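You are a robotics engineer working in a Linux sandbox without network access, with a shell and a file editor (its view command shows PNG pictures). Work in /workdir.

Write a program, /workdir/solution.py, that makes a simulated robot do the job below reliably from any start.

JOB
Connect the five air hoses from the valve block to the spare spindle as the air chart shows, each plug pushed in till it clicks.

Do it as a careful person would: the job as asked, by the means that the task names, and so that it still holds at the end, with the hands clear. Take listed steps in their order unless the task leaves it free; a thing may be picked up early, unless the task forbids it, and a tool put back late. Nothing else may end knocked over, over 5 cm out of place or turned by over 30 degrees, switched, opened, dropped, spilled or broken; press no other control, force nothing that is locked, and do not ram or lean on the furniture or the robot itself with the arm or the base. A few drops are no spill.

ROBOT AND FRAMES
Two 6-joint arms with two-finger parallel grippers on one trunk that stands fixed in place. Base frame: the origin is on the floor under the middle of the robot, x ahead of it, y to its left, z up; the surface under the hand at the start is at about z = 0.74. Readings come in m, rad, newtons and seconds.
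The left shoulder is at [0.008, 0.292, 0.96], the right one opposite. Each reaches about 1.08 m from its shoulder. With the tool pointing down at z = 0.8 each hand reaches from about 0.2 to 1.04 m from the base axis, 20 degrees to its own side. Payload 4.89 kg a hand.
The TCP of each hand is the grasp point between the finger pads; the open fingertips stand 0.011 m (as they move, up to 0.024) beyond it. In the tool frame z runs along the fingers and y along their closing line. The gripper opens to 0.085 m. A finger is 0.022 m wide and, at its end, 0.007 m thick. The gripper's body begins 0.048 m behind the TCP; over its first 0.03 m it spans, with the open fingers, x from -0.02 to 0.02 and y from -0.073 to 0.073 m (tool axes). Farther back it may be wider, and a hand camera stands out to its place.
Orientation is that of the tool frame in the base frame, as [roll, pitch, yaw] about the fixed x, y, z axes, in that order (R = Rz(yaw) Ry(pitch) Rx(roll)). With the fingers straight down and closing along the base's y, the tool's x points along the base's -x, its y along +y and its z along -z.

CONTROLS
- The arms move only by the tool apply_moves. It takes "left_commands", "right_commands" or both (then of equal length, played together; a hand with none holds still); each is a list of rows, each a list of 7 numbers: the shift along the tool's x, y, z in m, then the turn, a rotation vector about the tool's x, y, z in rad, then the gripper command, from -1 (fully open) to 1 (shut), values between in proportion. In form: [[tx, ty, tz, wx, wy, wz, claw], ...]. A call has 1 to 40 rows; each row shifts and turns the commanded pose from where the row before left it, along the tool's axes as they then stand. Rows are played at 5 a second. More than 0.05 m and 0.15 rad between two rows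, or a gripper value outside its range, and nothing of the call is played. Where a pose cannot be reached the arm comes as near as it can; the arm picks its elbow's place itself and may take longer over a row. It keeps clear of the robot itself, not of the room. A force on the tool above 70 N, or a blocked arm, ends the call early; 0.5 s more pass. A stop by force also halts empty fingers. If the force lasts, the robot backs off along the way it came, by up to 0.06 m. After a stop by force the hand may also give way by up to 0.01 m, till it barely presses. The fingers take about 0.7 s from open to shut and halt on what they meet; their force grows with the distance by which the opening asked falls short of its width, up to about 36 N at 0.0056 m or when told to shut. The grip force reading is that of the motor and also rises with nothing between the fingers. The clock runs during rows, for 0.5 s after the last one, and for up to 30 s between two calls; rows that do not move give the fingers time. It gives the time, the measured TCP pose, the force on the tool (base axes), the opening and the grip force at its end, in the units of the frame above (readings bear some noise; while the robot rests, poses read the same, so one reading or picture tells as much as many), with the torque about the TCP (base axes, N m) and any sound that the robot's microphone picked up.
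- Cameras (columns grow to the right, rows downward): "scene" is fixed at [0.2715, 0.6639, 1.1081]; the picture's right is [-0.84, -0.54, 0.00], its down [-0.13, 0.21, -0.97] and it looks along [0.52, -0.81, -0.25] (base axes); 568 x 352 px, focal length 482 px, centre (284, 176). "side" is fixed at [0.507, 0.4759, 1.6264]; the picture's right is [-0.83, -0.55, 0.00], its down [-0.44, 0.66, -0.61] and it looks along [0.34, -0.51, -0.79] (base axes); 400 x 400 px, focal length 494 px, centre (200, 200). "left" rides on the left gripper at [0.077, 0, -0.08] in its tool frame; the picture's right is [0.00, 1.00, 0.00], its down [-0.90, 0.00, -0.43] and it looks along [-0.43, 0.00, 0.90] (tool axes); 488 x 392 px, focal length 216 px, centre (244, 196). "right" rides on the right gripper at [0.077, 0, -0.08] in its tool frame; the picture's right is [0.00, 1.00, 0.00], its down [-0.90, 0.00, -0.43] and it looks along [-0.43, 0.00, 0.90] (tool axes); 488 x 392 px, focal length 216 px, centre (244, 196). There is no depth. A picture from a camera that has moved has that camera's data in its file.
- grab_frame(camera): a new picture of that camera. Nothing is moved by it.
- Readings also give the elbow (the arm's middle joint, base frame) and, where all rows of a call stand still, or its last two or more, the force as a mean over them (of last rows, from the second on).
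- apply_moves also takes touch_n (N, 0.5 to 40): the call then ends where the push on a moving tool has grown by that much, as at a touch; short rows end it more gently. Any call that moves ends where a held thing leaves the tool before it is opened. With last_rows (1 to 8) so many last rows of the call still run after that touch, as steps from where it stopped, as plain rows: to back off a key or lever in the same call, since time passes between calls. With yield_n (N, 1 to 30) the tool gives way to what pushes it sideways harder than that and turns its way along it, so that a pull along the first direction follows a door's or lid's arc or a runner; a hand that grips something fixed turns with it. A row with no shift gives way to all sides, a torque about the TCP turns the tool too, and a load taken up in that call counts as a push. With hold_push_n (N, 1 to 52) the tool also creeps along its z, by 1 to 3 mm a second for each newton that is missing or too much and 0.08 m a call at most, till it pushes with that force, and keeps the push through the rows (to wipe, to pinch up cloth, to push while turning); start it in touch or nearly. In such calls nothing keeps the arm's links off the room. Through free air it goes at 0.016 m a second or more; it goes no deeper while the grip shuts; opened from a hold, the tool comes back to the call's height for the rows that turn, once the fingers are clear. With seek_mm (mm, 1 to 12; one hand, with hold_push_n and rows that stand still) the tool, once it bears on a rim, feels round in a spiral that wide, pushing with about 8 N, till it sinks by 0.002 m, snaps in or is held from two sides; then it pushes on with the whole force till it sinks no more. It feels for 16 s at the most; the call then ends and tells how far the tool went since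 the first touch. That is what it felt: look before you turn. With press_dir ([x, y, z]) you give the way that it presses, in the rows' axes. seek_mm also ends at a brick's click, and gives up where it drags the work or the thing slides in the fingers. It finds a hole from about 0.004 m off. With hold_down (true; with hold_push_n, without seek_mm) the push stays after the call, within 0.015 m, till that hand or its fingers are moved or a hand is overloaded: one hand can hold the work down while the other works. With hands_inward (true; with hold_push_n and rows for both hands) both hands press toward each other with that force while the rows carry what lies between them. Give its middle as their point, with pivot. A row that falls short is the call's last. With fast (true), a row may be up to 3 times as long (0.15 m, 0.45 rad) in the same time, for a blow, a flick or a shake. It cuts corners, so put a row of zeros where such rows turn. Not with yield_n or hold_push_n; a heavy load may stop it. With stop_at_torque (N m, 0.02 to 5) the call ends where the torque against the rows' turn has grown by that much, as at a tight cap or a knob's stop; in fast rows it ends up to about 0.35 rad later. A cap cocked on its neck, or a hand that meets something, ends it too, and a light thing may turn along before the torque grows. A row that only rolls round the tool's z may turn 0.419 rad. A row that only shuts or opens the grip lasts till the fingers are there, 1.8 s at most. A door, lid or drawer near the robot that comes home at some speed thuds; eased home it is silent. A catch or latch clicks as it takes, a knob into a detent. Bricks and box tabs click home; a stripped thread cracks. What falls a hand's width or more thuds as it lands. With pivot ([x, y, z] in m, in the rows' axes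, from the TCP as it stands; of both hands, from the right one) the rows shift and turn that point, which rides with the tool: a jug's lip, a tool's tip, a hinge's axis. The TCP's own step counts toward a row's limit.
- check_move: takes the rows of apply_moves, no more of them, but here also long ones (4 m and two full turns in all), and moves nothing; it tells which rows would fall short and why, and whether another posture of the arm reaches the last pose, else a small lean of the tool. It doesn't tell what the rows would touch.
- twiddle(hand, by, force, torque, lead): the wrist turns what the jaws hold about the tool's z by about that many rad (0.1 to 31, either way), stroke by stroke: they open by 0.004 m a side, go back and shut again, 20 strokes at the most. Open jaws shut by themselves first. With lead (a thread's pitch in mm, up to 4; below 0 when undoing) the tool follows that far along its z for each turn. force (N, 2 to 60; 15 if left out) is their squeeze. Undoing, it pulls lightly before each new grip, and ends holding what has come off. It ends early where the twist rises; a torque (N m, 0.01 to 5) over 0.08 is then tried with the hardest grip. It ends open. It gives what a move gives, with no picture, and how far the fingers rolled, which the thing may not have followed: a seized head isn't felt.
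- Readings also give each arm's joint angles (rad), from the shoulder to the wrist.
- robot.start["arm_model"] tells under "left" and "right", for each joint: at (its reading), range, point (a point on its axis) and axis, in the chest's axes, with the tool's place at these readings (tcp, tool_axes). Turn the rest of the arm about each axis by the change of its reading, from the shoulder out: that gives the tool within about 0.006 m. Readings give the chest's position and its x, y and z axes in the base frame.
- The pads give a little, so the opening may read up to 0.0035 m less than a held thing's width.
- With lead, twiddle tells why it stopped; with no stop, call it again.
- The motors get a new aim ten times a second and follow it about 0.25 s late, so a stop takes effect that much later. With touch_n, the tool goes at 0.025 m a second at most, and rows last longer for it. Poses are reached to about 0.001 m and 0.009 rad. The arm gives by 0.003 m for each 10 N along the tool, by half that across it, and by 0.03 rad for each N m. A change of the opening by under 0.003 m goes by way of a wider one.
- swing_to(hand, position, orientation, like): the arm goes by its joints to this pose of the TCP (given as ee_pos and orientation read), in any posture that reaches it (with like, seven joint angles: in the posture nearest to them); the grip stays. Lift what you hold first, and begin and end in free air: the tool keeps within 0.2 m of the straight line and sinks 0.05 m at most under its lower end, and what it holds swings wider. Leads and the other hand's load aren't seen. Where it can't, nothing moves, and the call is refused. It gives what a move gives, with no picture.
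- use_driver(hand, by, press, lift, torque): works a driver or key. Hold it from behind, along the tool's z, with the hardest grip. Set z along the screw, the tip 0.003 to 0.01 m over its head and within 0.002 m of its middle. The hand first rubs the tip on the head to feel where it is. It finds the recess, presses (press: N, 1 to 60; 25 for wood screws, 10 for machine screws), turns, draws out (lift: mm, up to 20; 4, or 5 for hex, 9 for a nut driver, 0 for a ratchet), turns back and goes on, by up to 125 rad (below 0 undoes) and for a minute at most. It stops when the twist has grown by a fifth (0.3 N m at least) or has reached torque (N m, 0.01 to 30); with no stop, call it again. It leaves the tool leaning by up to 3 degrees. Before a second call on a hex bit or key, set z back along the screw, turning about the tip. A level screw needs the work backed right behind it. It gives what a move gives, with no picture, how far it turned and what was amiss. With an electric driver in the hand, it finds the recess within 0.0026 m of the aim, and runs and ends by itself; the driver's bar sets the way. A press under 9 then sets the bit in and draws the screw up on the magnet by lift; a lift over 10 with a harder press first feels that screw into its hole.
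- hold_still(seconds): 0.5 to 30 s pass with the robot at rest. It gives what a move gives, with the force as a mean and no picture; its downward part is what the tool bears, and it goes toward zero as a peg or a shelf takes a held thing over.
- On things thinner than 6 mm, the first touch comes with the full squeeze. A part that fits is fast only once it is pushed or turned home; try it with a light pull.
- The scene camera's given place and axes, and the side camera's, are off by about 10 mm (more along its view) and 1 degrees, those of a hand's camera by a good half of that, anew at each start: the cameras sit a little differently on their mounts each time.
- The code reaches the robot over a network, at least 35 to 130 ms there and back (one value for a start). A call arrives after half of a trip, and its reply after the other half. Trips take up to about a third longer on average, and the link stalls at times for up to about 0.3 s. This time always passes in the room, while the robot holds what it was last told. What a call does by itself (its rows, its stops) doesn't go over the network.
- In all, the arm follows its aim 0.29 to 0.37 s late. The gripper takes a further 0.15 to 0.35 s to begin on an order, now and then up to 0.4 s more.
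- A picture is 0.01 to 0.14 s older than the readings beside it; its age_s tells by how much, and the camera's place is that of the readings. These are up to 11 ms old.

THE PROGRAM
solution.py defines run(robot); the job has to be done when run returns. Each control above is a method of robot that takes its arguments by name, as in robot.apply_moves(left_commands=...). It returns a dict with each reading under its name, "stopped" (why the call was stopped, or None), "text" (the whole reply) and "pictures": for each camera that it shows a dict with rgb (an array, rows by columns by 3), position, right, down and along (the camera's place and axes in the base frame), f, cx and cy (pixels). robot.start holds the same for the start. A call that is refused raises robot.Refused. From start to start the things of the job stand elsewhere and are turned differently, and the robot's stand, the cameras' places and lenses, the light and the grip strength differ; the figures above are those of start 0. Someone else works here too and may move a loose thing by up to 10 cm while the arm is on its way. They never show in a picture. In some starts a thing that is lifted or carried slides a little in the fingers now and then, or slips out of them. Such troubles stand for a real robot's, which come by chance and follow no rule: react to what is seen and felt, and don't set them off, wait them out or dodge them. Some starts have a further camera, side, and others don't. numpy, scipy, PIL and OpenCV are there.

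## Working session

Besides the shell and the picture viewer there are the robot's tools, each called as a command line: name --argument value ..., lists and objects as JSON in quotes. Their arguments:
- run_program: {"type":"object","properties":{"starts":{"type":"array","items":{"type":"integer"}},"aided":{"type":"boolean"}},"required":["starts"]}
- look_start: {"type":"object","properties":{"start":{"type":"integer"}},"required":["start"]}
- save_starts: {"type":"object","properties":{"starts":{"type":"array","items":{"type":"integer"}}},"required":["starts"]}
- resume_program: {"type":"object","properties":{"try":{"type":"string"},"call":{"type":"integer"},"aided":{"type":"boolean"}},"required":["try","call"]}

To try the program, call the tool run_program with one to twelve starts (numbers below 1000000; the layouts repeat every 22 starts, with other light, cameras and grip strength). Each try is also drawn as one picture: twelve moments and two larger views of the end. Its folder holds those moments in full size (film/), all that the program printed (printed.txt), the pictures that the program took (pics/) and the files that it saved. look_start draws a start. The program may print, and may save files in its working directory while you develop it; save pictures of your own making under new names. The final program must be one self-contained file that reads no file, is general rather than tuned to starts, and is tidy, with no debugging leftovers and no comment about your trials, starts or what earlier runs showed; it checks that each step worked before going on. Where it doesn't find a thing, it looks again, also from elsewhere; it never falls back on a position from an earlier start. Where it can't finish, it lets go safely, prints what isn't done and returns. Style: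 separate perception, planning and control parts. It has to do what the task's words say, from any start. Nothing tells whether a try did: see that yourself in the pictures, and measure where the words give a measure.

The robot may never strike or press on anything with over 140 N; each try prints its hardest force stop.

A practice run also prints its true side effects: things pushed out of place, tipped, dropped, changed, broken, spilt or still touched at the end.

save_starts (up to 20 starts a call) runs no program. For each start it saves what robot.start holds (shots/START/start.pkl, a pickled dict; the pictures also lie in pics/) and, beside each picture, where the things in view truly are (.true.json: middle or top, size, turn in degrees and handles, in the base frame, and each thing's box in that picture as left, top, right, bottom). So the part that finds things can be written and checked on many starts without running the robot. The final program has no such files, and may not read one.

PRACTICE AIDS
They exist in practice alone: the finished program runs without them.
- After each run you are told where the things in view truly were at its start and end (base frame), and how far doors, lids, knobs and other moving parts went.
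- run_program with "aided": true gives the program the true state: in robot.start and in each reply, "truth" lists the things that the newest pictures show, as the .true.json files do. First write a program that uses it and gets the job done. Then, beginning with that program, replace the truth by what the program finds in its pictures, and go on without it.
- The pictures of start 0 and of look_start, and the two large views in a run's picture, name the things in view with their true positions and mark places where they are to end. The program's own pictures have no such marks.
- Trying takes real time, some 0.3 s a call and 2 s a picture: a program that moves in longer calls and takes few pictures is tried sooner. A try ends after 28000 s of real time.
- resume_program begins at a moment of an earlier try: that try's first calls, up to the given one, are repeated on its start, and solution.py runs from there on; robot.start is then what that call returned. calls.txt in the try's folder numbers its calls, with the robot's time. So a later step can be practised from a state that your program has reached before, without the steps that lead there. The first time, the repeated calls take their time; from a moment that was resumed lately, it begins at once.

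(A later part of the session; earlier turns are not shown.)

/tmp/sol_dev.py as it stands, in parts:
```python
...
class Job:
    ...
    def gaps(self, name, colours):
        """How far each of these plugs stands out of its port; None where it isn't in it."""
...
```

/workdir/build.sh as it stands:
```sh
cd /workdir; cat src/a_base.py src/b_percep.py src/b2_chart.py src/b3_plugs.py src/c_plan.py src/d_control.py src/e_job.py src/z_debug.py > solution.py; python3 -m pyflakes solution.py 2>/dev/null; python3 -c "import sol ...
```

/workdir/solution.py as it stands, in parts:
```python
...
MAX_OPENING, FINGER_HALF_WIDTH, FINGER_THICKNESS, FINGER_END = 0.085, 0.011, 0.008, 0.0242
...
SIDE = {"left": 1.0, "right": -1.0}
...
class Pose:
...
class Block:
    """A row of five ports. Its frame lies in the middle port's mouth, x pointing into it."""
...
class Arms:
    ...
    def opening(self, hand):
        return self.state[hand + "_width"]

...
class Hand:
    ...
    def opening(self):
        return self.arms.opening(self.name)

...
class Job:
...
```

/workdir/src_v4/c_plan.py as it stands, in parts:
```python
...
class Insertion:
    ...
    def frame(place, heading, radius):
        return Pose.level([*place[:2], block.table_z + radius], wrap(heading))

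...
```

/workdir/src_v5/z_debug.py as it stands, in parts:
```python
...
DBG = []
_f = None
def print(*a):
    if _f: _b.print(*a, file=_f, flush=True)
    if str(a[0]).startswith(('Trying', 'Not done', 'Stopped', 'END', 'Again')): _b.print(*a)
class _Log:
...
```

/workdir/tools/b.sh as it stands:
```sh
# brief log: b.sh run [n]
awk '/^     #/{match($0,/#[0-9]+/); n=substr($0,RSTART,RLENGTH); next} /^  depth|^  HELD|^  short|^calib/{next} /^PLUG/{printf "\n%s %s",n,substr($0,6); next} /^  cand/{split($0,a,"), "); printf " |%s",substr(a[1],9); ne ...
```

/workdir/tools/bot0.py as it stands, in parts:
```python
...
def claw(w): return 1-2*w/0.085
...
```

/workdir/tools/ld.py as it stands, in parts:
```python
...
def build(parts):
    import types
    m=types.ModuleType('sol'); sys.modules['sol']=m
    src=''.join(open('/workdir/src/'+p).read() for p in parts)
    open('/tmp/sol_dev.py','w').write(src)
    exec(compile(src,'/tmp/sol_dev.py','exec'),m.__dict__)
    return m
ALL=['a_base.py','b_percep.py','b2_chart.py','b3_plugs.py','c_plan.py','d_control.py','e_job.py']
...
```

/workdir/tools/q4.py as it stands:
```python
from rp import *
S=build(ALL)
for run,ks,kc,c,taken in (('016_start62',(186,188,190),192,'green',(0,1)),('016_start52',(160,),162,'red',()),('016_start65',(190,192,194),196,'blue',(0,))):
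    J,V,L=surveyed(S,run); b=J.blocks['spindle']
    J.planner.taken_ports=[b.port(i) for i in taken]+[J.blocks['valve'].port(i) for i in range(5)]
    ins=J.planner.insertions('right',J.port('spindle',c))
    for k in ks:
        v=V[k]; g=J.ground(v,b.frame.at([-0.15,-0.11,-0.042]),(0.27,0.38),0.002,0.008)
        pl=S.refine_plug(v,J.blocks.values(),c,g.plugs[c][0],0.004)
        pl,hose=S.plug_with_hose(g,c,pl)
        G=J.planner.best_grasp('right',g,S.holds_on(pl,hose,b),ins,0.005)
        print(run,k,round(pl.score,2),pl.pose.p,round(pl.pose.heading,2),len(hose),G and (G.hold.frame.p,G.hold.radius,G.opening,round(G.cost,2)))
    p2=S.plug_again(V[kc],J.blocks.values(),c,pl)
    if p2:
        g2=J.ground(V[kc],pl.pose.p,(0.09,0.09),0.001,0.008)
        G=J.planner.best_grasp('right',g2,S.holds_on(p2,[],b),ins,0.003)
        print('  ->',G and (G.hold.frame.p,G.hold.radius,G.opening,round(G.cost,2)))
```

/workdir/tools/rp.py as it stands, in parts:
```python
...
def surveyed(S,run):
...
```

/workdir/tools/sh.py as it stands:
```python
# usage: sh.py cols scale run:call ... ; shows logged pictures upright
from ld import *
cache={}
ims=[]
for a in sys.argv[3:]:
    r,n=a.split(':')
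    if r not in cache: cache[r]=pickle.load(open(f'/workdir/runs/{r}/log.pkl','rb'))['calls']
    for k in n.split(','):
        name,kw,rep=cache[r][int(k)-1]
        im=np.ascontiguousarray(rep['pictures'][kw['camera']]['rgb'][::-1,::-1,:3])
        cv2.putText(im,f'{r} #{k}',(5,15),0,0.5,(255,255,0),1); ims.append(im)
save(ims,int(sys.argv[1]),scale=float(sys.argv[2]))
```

```bash
cd /workdir/tools; sed -i 's/^        pl=S.refine_plug(v/        if not g.plugs[c]: continue\n        pl=S.refine_plug(v/' q4.py; python3 q4.py
```

```text
016_start62 186 0.57 [ 0.772 -0.191  0.748] -0.75 18 (array([ 0.751, -0.171,  0.748]), 0.005, 0.022, np.float64(0.18))
016_start62 190 0.64 [ 0.774 -0.19   0.748] -0.86 19 (array([ 0.755, -0.168,  0.748]), 0.005, 0.022, np.float64(0.19))
  close 0.38 [-0.001  0.006  0.   ] 0.52
  hidden 0.6668498 0.30199957
  -> (array([ 0.772, -0.187,  0.748]), 0.008, 0.028, np.float64(0.22))
016_start52 160 0.62 [ 0.79  -0.287  0.748] -1.08 44 (array([ 0.744, -0.202,  0.743]), 0.003, 0.012, np.float64(0.18))
  close 0.57 [-0.002  0.002  0.   ] 0.0
  hidden 0.82138777 0.5580852
  -> (array([ 0.777, -0.261,  0.748]), 0.005, 0.022, np.float64(0.13))
016_start65 190 0.48 [ 0.708 -0.188  0.748] -1.47 41 (array([ 0.705, -0.159,  0.747]), 0.005, 0.022, np.float64(0.19))
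016_start65 192 0.5 [ 0.708 -0.19   0.748] -1.47 47 (array([ 0.705, -0.162,  0.747]), 0.005, 0.022, np.float64(0.2))
016_start65 194 0.61 [ 0.708 -0.189  0.748] -1.47 32 (array([0.678, 0.012, 0.742]), 0.003, 0.012, np.float64(0.25))
  close 0.52 [-0.002  0.001  0.   ] 0.0
  hidden 0.7812058 0.50648016
  -> (array([ 0.705, -0.16 ,  0.747]), 0.005, 0.022, np.float64(0.19))
```

```bash
cd /workdir/tools; cat > mkresume.py <<'E'
# usage: mkresume.py run call connected(e.g. "v*,sr,sb") ; writes a solution.py that skips the survey
from rp import *
import base64,os,zlib,copy
run,call,conn=sys.argv[1],int(sys.argv[2]),sys.argv[3]
S=build(ALL); J,V,L=surveyed(S,run)
def plain(x):
    if isinstance(x,dict): return {k:plain(v) for k,v in x.items() if k not in('rgb','truth')}
    if isinstance(x,(np.ndarray,np.generic)): return x.tolist()
    if isinstance(x,(list,tuple)): return [plain(v) for v in x]
    return x
state=[rep for n,k,rep in L['calls'][:call] if n=='apply_moves'][-1]
C=[]
for t in filter(None,conn.split(',')):
    C+=[({'v':'valve','s':'spindle'}[t[0]],c) for c in S.HUES if t[1] in('*',c[0])]
D=plain(dict(start=L['start'],state=state,err={h:J.arms.cameras[h].error for h in S.SIDE},tc={h:J.arms.cameras[h].table_colour for h in S.SIDE},blocks={k:(b.frame.p,b.frame.R) for k,b in J.blocks.items()},chart=J.chart))
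os.system('sh /workdir/build.sh')
open('/workdir/solution.py','a').write(f'''
_D={D!r}
_init=Job.__init__
def _i(self,robot):
    robot.start=_D['start']; _init(self,robot); self.arms.state=_D['state']
    for h in SIDE:
        self.arms.cameras[h].error=np.array(_D['err'][h]); self.arms.cameras[h].table_colour=np.array(_D['tc'][h],np.float32)
        self.arms.claw[h]=1-2*min(self.arms.opening(h)/MAX_OPENING,1.0)
    self.blocks={{k:Block(Pose(np.array(p),np.array(R))) for k,(p,R) in _D['blocks'].items()}}; self.hands={{'valve':'left','spindle':'right'}}
    self.chart=_D['chart']; self.connected=set({C!r})
Job.__init__=_i; Job.find_blocks=lambda s:None; Job.measure_ports=lambda s:None; Job.read_chart=lambda s,l:None
''')
E
python3 mkresume.py 016_start62 184 "v*,sr,sb" && cd .. && python3 -c "import solution"
```

```text
(no output)
```

resume_program --try "runs/016_start62" --call 184

```text
start 62: the program ran to its end; ended at 1182 s after 512 calls; force stops 1, the hardest at 70 N; side effects: none; picture: runs/017_start62/film.png
truly, at the start (base frame, m): green air hose middle [0.667, 0.01, 0.744]; green hose plug middle [0.671, 0.344, 0.748], turned 0.0 degrees; green hose plug middle [0.661, -0.323, 0.748], turned 178.0 degrees; blue air hose middle [0.649, -0.107, 0.744]; blue hose plug middle [0.66, 0.215, 0.748], turned 177.0 degrees; blue hose plug middle [0.639, -0.428, 0.748], turned -1.0 degrees; orange air hose middle [0.746, -0.021, 0.744]; orange hose plug middle [0.746, 0.313, 0.748], turned 1.0 degrees; orange hose plug middle [0.744, -0.354, 0.748], turned 179.0 degrees; red air hose middle [0.763, -0.113, 0.744]; red hose plug middle [0.761, 0.208, 0.748], turned 180.0 degrees; red hose plug middle [0.768, -0.435,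 0.748], turned 2.0 degrees; yellow air hose middle [0.824, -0.049, 0.744]; yellow hose plug middle [0.8, 0.284, 0.748], turned 5.0 degrees; yellow hose plug middle [0.846, -0.382, 0.748], turned -177.0 degrees
truly, at the end (base frame, m): green air hose middle [0.705, -0.092, 0.759]; green hose plug middle [0.864, 0.031, 0.782], turned -89.0 degrees; green hose plug middle [0.864, -0.255, 0.782], turned -93.0 degrees; blue air hose middle [0.656, -0.144, 0.697]; blue hose plug middle [0.567, -0.076, 0.471], turned -159.0 degrees; blue hose plug middle [0.867, -0.314, 0.748], turned 44.0 degrees; orange air hose middle [0.713, -0.136, 0.762]; orange hose plug middle [0.864, -0.023, 0.782], turned -89.0 degrees; orange hose plug middle [0.864, -0.309, 0.782], turned -90.0 degrees; red air hose middle [0.723, -0.046, 0.76]; red hose plug middle [0.864, 0.139, 0.782], turned 46.0 degrees; red hose plug middle [0.864, -0.147, 0.782], turned -92.0 degrees; yellow air hose middle [0.733, -0.138, 0.757]; yellow hose plug middle [0.864, 0.085, 0.782], turned -89.0 degrees; yellow hose plug middle [0.864, -0.363, 0.782], turned -93.0 degrees
 it seemed to.
Trying again: the blue hose does not lie as it seemed to.
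Trying again: the blue hose does not lie as it seemed to.
Trying again: the blue hose does not lie as it seemed to.
Trying again: the blue hose does not lie as it seemed to.
Trying again: the blue hose does not lie as it seemed to.
Trying again: the blue hose can't be gripped as it lies.
Trying again: the blue hose can't be gripped as it lies.
Trying again: the blue hose can't be gripped as it lies.
Trying again: the blue hose can't be gripped as it lies.
Trying again: the blue hose can't be gripped as it lies.
Trying again: the blue hose can't be gripped as it lies.
Trying again: the blue hose can't be gripped as it lies.
Trying again: the blue hose can't be gripped as it lies.
Trying again: the blue hose can't be gripped as it lies.
Trying again: the blue hose can't be gripped as it lies.
Trying again: the blue hose can't be gripped as it lies.
Trying again: the blue hose can't be gripped as it lies.
Trying again: the blue hose can't be gripped as it lies.
Trying again: the blue hose can't be gripped as it lies.
Trying again: the blue hose can't be gripped as it lies.
Trying again: the blue hose can't be gripped as it lies.
Trying again: the blue hose can't be gripped as it lies.
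Trying again: the blue hose can't be gripped as it lies.
Trying again: the blue hose can't be gripped as it lies.
Trying again: the blue hose can't be gripped as it lies.
Trying again: the blue hose can't be gripped as it lies.
Trying again: the blue hose can't be gripped as it lies.
Trying again: the blue hose can't be gripped as it lies.
Trying again: the blue hose can't be gripped as it lies.
Trying again: the blue hose can't be gripped as it lies.
Trying again: the blue hose can't be gripped as it lies.
Trying again: the blue hose can't be gripped as it lies.
Trying again: the blue hose can't be gripped as it lies.
Trying again: the blue hose can't be gripped as it lies.
Trying again: the blue hose can't be gripped as it lies.
Trying again: the blue hose can't be gripped as it lies.
Trying again: the blue hose can't be gripped as it lies.
Trying again: the blue hose can't be gripped as it lies.
Trying again: the blue hose can't be gripped as it lies.
Trying again: the blue hose can't be gripped as it lies.
Trying again: the blue hose can't be gripped as it lies.
Not done: the blue hose is not connected to the valve.
Not done: the blue hose is not connected to the spindle.
END t 1182.0 calls 512 cpu 178
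```

```bash
cd /workdir; sh tools/b.sh 017_start62 20 | sed 's/; edge.*//' | cut -c1-250; awk '/^PLUG/{c++} c<=2' runs/017_start62/debug.txt | grep -v "^  cand" | cut -c1-190 | sed 's/"stopped in row.*/STOP/' | head -60
```

```text
 
#1 spindle green 0 |(0.75, [0.706, -0.298], -1.31 c0.83 ; grasp r [ 0.707 -0.297] [ 0. 0. -1.] h -1.31 r 0.008 o 28 cost 0.08 fit 0 
#19 spindle orange 0 |(0.84, [0.799, -0.521], -1.38 c0.89 ; grasp r [ 0.799 -0.519] [ 0. 0. -1.] h -1.38 r 0.008 o 28 cost 0.0 fit 0 
#37 spindle yellow 0 |(0.77, [0.847, -0.38], -1.5)] c0.87 ; grasp r [ 0.842 -0.377] [ 0.24 0.01 -0.97] h -1.54 r 0.008 o 22 cost 0.14 fit None ; resting [ 0.791 -0.372] -1.54
#49 spindle yellow 1 |(0.8, [0.794, -0.377], -1.61)] c0.87 ; grasp r [ 0.795 -0.374] [ 0. 0. -1.] h -1.61 r 0.008 o 28 cost 0.0 fit 0 ; gaps {'red': None, 'orange': (-1.1), 'yellow': (0.4), 'green': (-0.1), 'blue': None} ; gaps {'red': None, 'orange'
#75 valve green 0 |(0.76, [0.871, 0.067], -0.91)] ; grasp l [0.831 0.111] [ 0. 0. -1.] h -0.61 r 0.003 o 18 cost 0.15 fit None ; resting [0.675 0.19 ] -0.61
#87 valve green 1 |(0.81, [0.706, 0.236], 0.52 c0.85 ; grasp l [0.703 0.234] [ 0. 0. -1.] h 0.52 r 0.008 o 28 cost 0.0 fit 0 
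#104 valve yellow 0 |(0.82, [0.79, 0.22], 1.54 c0.89 ; grasp l [0.791 0.249] [ 0. 0. -1.] h 1.54 r 0.0037 o 19 cost 0.12 fit None ; resting [0.717 0.245] 1.54
#116 valve yellow 1 |(0.84, [0.714, 0.216], 1.57 c0.86 ; grasp l [0.715 0.213] [ 0. 0. -1.] h 1.57 r 0.008 o 28 cost 0.0 fit 0 
#133 valve red 0 |(0.85, [0.77, 0.206], 1.5 c0.87 ; grasp l [0.769 0.203] [ 0. 0. -1.] h 1.5 r 0.008 o 28 cost 0.0 fit 0 
#150 valve blue 0 |(0.45, [0.62, -0.121], -0.94 |(0.53, [0.845, -0.336], -0.98 |(0.4, [0.572, 0.041], 1.52)] ;Trying again: the blue hose does not lie as it seemed to.
#158 valve blue 1 |(0.43, [0.592, -0.06], 1.85 |(0.52, [0.845, -0.335], -0.98 |(0.4, [0.572, 0.041], 1.52 ;Trying again: the blue hose does not lie as it seemed to.
#166 valve blue 2 |(0.45, [0.595, -0.071], 1.92 |(0.55, [0.846, -0.336], -0.98 |(0.39, [0.573, 0.035], 1.55 ;Trying again: the blue hose does not lie as it seemed to.
#174 valve blue 3 |(0.45, [0.622, -0.124], -0.94 |(0.54, [0.845, -0.335], -1.01 |(0.4, [0.572, 0.04], 1.52 ;Trying again: the blue hose does not lie as it seemed to.
#182 valve blue 4 |(0.46, [0.625, -0.127], -0.91 |(0.54, [0.846, -0.337], -0.98 |(0.42, [0.585, -0.039], -1.24)] ;Trying again: the blue hose does not lie as it seemed to.
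#190 valve blue 5 |(0.45, [0.594, -0.072], 1.92 |(0.54, [0.845, -0.336], -1.01 |(0.42, [0.585, -0.041], -1.24 ;Trying again: the blue hose does not lie as it seemed to.
#198 valve blue 6 |(0.45, [0.625, -0.127], -0.91 |(0.5, [0.845, -0.336], -1.01 |(0.39, [0.572, 0.042], 1.52)] ;Trying again: the blue hose does not lie as it seemed to.
#206 valve blue 7 |(0.45, [0.625, -0.127], -0.91 |(0.51, [0.844, -0.333], -0.98 |(0.41, [0.573, 0.033], 1.55 ;Trying again: the blue hose does not lie as it seemed to.
#214 valve blue 8 |(0.45, [0.594, -0.071], 1.92 |(0.51, [0.846, -0.336], -0.98 |(0.41, [0.584, -0.04], -1.24 ;Trying again: the blue hose does not lie as it seemed to.
#222 valve blue 9 |(0.43, [0.592, -0.062], 1.85 |(0.5, [0.845, -0.335], -0.98 |(0.4, [0.572, 0.041], 1.52)] ;Trying again: the blue hose does not lie as it seemed to.
     #1 grab_frame {'camera': 'right'}
  edge {'r': [], 'o': [], 'y': [], 'g': [], 'b': []}
PLUG spindle green 0
     #2 t=321.5 r n=5 [0.7512, -0.3564, 0.9903] w 0.0848 F [-0.2, -0.2, 0.9]  ['stops so far: 1, the hardest at 70 N']
     #3 grab_frame {'camera': 'right'}
     #4 t=325.6 r n=11 [0.7033, -0.2935, 0.8731] w 0.0848 F [0.6, 0.2, 0.9]  ['stops so far: 1, the hardest at 70 N']
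     #5 grab_frame {'camera': 'right'}
  close 0.83 [0.0025 0.0005 0.    ] 0.0
  grasp r [ 0.707 -0.297] [ 0.  0. -1.] h -1.31 r 0.008 o 28 cost 0.08 fit 0
     #6 t=328.0 r n=5 [0.707, -0.2944, 0.8212] w 0.0283 F [0.0, 0.1, -0.3]  ['stops so far: 1, the hardest at 70 N']
     #7 t=331.1 r n=13 [0.7072, -0.2971, 0.7693] w 0.0283 F [-0.2, -0.6, 1.6] {'touch_n': 4} ['stops so far: 1, the hardest at 70 N', STOP
  short 0.005
     #8 t=332.0 r n=1 [0.7061, -0.2975, 0.7697] w 0.0283 F [1.0, -0.7, 0.8]  ['stops so far: 1, the hardest at 70 N']
     #9 t=333.5 r n=1 [0.7061, -0.2975, 0.7702] w 0.0157 F [-0.4, 0.3, 1.6]  ['stops so far: 1, the hardest at 70 N']
     #10 t=335.2 r n=5 [0.7067, -0.2962, 0.8609] w 0.0157 F [0.7, -0.3, -0.3]  ['stops so far: 1, the hardest at 70 N']
     #11 t=339.2 r n=16 [0.8335, -0.2561, 0.8038] w 0.0157 F [-0.8, 0.0, 0.0]  ['stops so far: 1, the hardest at 70 N']
     #12 grab_frame {'camera': 'right'}
  HELD [-0.0027  0.      0.022 ] -0.0 0.0
     #13 t=340.5 r n=2 [0.8387, -0.2548, 0.8039] w 0.0157 F [-1.5, -0.2, -0.1]  ['stops so far: 1, the hardest at 70 N']
     #14 t=342.5 r n=10 [0.8528, -0.2551, 0.8039] w 0.0157 F [3.1, 0.7, 0.0] {'touch_n': 6} ['stops so far: 1, the hardest at 70 N', STOP
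  depth 0.0086 False [ 0.0086  0.0002 -0.0002]
     #15 t=345.4 r n=10 [0.8618, -0.255, 0.8037] w 0.0157 F [-3.2, 1.6, 2.0] {'touch_n': 24} ['heard: snap', 'stops so far: 1, the hardest at 70 N', STOP
  depth 0.0172 True [ 0.0172  0.0002 -0.0009]
  depth 0.0172 True [ 0.0172  0.0002 -0.0009]
  depth 0.0172 True [ 0.0172  0.0002 -0.0009]
     #16 t=346.7 r n=1 [0.8626, -0.2557, 0.8026] w 0.0254 F [0.8, -0.7, -0.2]  ['stops so far: 1, the hardest at 70 N']
     #17 t=349.0 r n=8 [0.8241, -0.2541, 0.9014] w 0.0254 F [0.0, -0.7, -0.1]  ['stops so far: 1, the hardest at 70 N']
     #18 t=351.3 r n=8 [0.6055, -0.4262, 1.0562] w 0.0852 F [-0.3, 0.3, 0.1]  ['stops so far: 1, the hardest at 70 N']
     #19 grab_frame {'camera': 'right'}
  edge {'r': [], 'o': [], 'y': [], 'g': [], 'b': []}
PLUG spindle orange 0
     #20 t=353.4 r n=6 [0.7638, -0.3575, 0.9896] w 0.0852 F [0.2, -0.6, -0.9]  ['stops so far: 1, the hardest at 70 N']
     #21 grab_frame {'camera': 'right'}
     #22 t=357.5 r n=11 [0.7964, -0.521, 0.8769] w 0.0852 F [-0.1, -0.4, -0.6]  ['stops so far: 1, the hardest at 70 N']
     #23 grab_frame {'camera': 'right'}
  close 0.89 [ 0.001 -0.     0.   ] 0.0
  grasp r [ 0.799 -0.519] [ 0.  0. -1.] h -1.38 r 0.008 o 28 cost 0.0 fit 0
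     #24 t=359.6 r n=5 [0.7995, -0.5186, 0.82] w 0.0283 F [0.8, -0.4, -0.2]  ['stops so far: 1, the hardest at 70 N']
     #25 t=362.8 r n=12 [0.7989, -0.5163, 0.7637] w 0.0283 F [0.1, 0.3, 0.6] {'touch_n': 4} ['stops so far: 1, the hardest at 70 N', STOP
  short -0.0006
     #26 t=363.7 r n=1 [0.7984, -0.5185, 0.7645] w 0.0283 F [-0.6, 0.9, -0.5]  ['stops so far: 1, the hardest at 70 N']
     #27 t=365.4 r n=1 [0.7984, -0.5185, 0.7646] w 0.0156 F [0.2, 0.4, 0.1]  ['stops so far: 1, the hardest at 70 N']
     #28 t=367.1 r n=5 [0.7984, -0.5196, 0.8539] w 0.0156 F [0.1, -1.3, -0.3]  ['stops so far: 1, the hardest at 70 N']
     #29 t=371.1 r n=16 [0.8319, -0.3087, 0.7958] w 0.0156 F [0.1, 0.0, -0.9]  ['stops so far: 1, the hardest at 70 N']
     #30 grab_frame {'camera': 'right'}
  HELD [-0.0037  0.      0.0164] -0.3 0.0
     #31 t=372.3 r n=2 [0.8371, -0.3092, 0.7994] w 0.0156 F [-0.7, -0.1, -0.3]  ['stops so far: 1, the hardest at 70 N']
     #32 t=374.2 r n=10 [0.85, -0.3092, 0.7985] w 0.0156 F [2.7, 0.0, -2.5] {'touch_n': 6} ['stops so far: 1, the hardest at 70 N', STOP
  depth 0.0065 False [ 0.0065  0.0002 -0.0001]
     #33 t=377.1 r n=10 [0.8591, -0.3094, 0.7986] w 0.0156 F [-2.2, 1.5, -0.3] {'touch_n': 24} ['heard: snap', 'stops so far: 1, the hardest at 70 N', STOP
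  depth 0.0155 True [ 0.0155 -0.0001 -0.0003]
  depth 0.0155 True [ 0.0155 -0.0001 -0.0003]
  depth 0.0155 True [ 0.0155 -0.0001 -0.0003]
     #34 t=379.1 r n=1 [0.8597, -0.3114, 0.7996] w 0.025 F [-0.4, 0.4, 1.1]  ['stops so far: 1, the hardest at 70 N']
     #35 t=381.7 r n=9 [0.8194, -0.3125, 0.9004] w 0.025 F [0.2, 0.4, -0.5]  ['stops so far: 1, the hardest at 70 N']
     #36 t=383.8 r n=7 [0.6038, -0.4216, 1.0513] w 0.0851 F [-0.4, 0.3, -0.2]  ['stops so far: 1, the hardest at 70 N']
     #37 grab_frame {'camera': 'right'}
  edge {'r': [], 'o': [], 'y': [], 'g': [], 'b': []}
```

```bash
cd /workdir; sh tools/b.sh 017_start62 200 | sed 's/; edge.*//' | cut -c1-200 | sed -n '24,28p'; grep -n "stop\|Stop" runs/017_start62/calls.txt | head -3 | cut -c1-200; cd tools;  python3 sh.py 3 1.08 017_start62:152,154,156,158,252,254
```

```text
#274 spindle blue 0 |(0.53, [0.866, -0.314], -0.79 |(0.49, [0.862, -0.309], -0.79 |(0.66, [0.865, -0.312], -0.82 ;Trying again: the blue hose can't be gripped as it lies.
#280 spindle blue 1 |(0.51, [0.866, -0.315], -0.79 |(0.48, [0.862, -0.309], -0.79 |(0.65, [0.865, -0.312], -0.82 ;Trying again: the blue hose can't be gripped as it lies.
#286 spindle blue 2 |(0.54, [0.867, -0.314], -0.79 |(0.5, [0.861, -0.308], -0.79 |(0.67, [0.864, -0.312], -0.82 ;Trying again: the blue hose can't be gripped as it lies.
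#292 spindle blue 3 |(0.54, [0.866, -0.314], -0.79 |(0.49, [0.862, -0.309], -0.79 |(0.67, [0.865, -0.312], -0.79 ;Trying again: the blue hose can't be gripped as it lies.
#298 spindle blue 4 |(0.52, [0.867, -0.314], -0.79 |(0.47, [0.862, -0.31], -0.79 |(0.64, [0.865, -0.312], -0.79 ;Trying again: the blue hose can't be gripped as it lies.Traceback (most recent call last):
  File "/workdir/tools/sh.py", line 10, in <module>
    im=np.ascontiguousarray(rep['pictures'][kw['camera']]['rgb'][::-1,::-1,:3])
                                            ~~^^^^^^^^^^
KeyError: 'camera'
```

View /workdir/v/a.png

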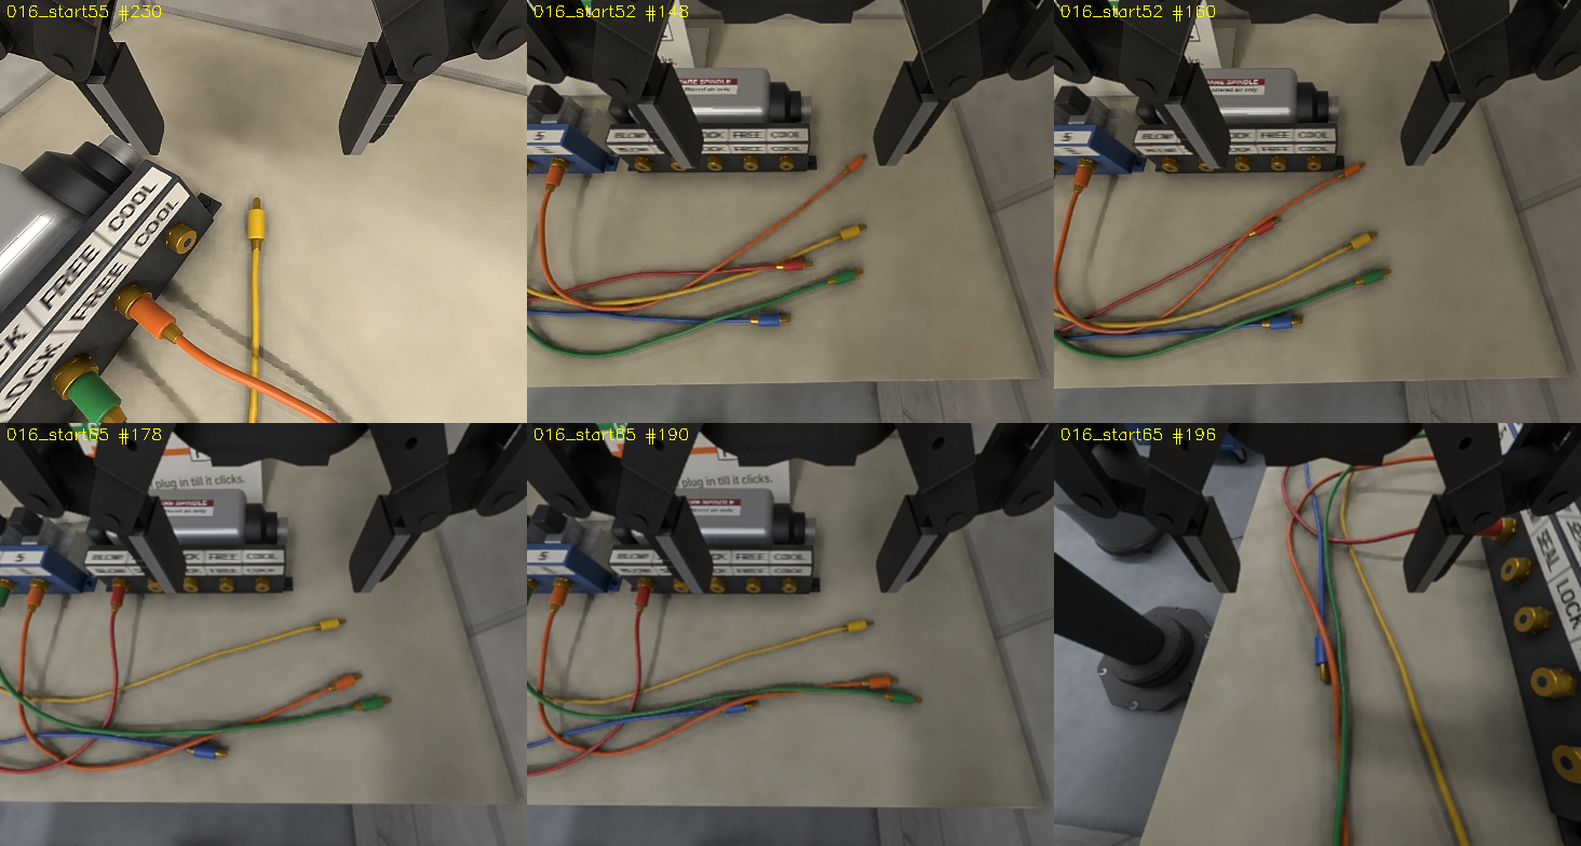

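```bash
cd /workdir; awk '/grab_frame/{n=substr($1,2)+0; if(n>148&&n<160||n>272&&n<282) printf "%s ",n}' runs/017_start62/debug.txt; cd tools;  python3 sh.py 3 1.08 017_start62:152,154,156,158,276,280
```

```text
150 152 154 156 158 274 276 278 280 
```

View /workdir/v/a.png

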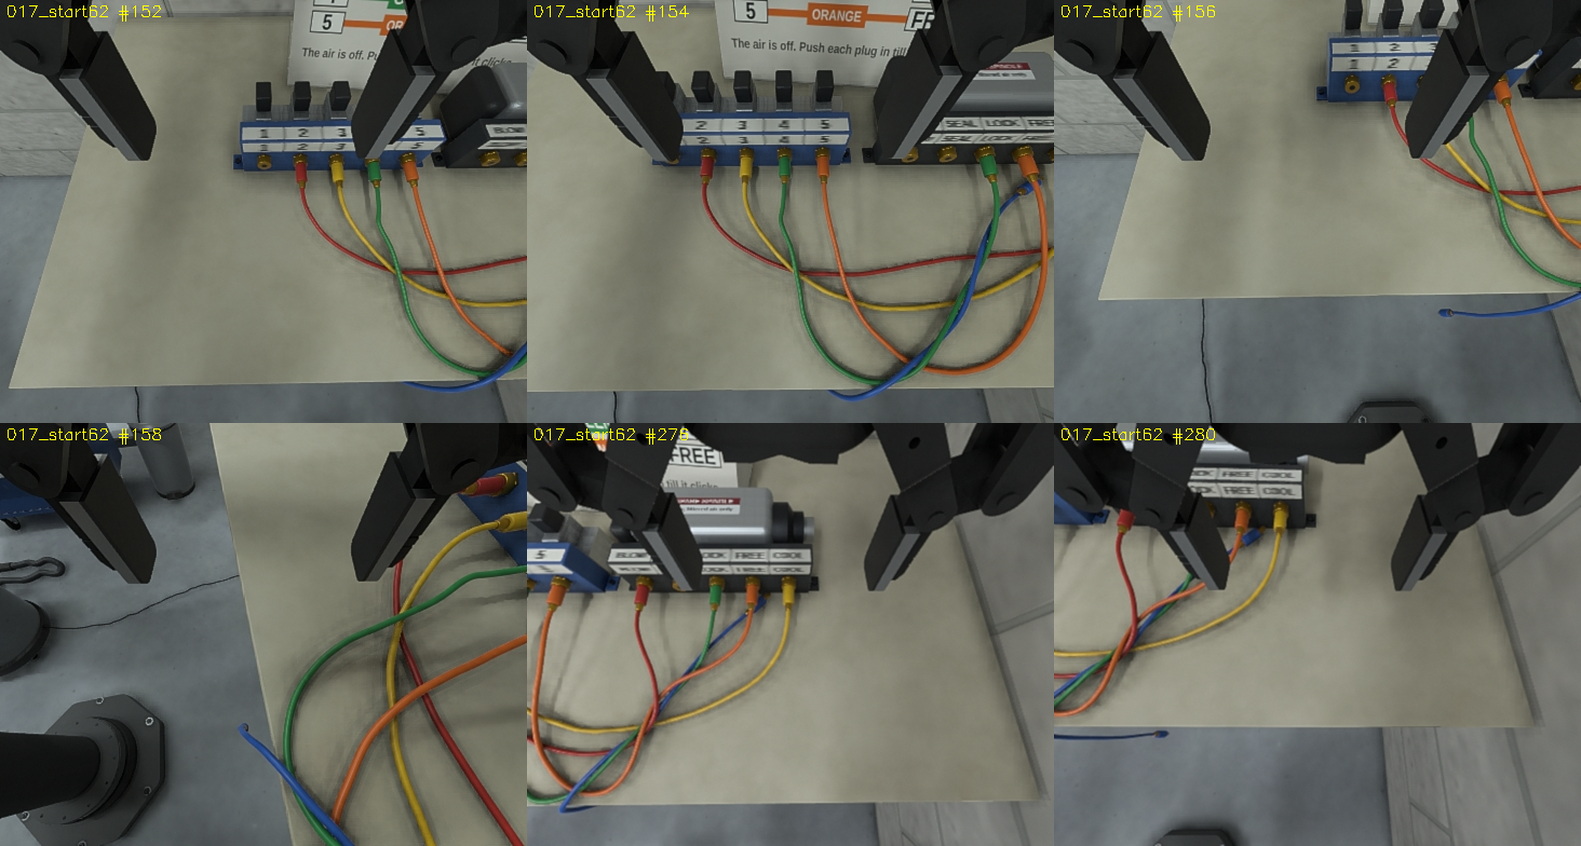

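```bash
cd /workdir && python3 - <<'E'
f='src/z_debug.py'
s=open(f).read()
s=s.replace("""    if str(a[0]).startswith(('Trying', 'Not done', 'Stopped', 'END', 'Again')): _b.print(*a)""","""    if str(a[0]).startswith(('Trying', 'Not done', 'Stopped', 'END', 'Again')) and a[0] not in _said: _b.print(*a); _said.add(a[0])""").replace("_f = None\n","_f = None\n_said = set()\n")
open(f,'w').write(s)
E
sh build.sh; cat > tools/odd.sh <<'E'
for r in "$@"; do r=${r#runs/}; echo "=== $r"; sh tools/b.sh $r | sed 's/; edge.*//; s/; gaps.*//' | grep -v "^ *$" | grep -v "r 0.008 o 2[28] cost \(-0.01\|0.0[0-9]*\) fit 0[.0-9]* *$" | grep -v "secure.*resting" | sed 's/\[ 0. 0. -1.\] //; s/Trying again: //' | cut -c1-200 | head -${N:-12}; done
E
```

```text
(no output)
```

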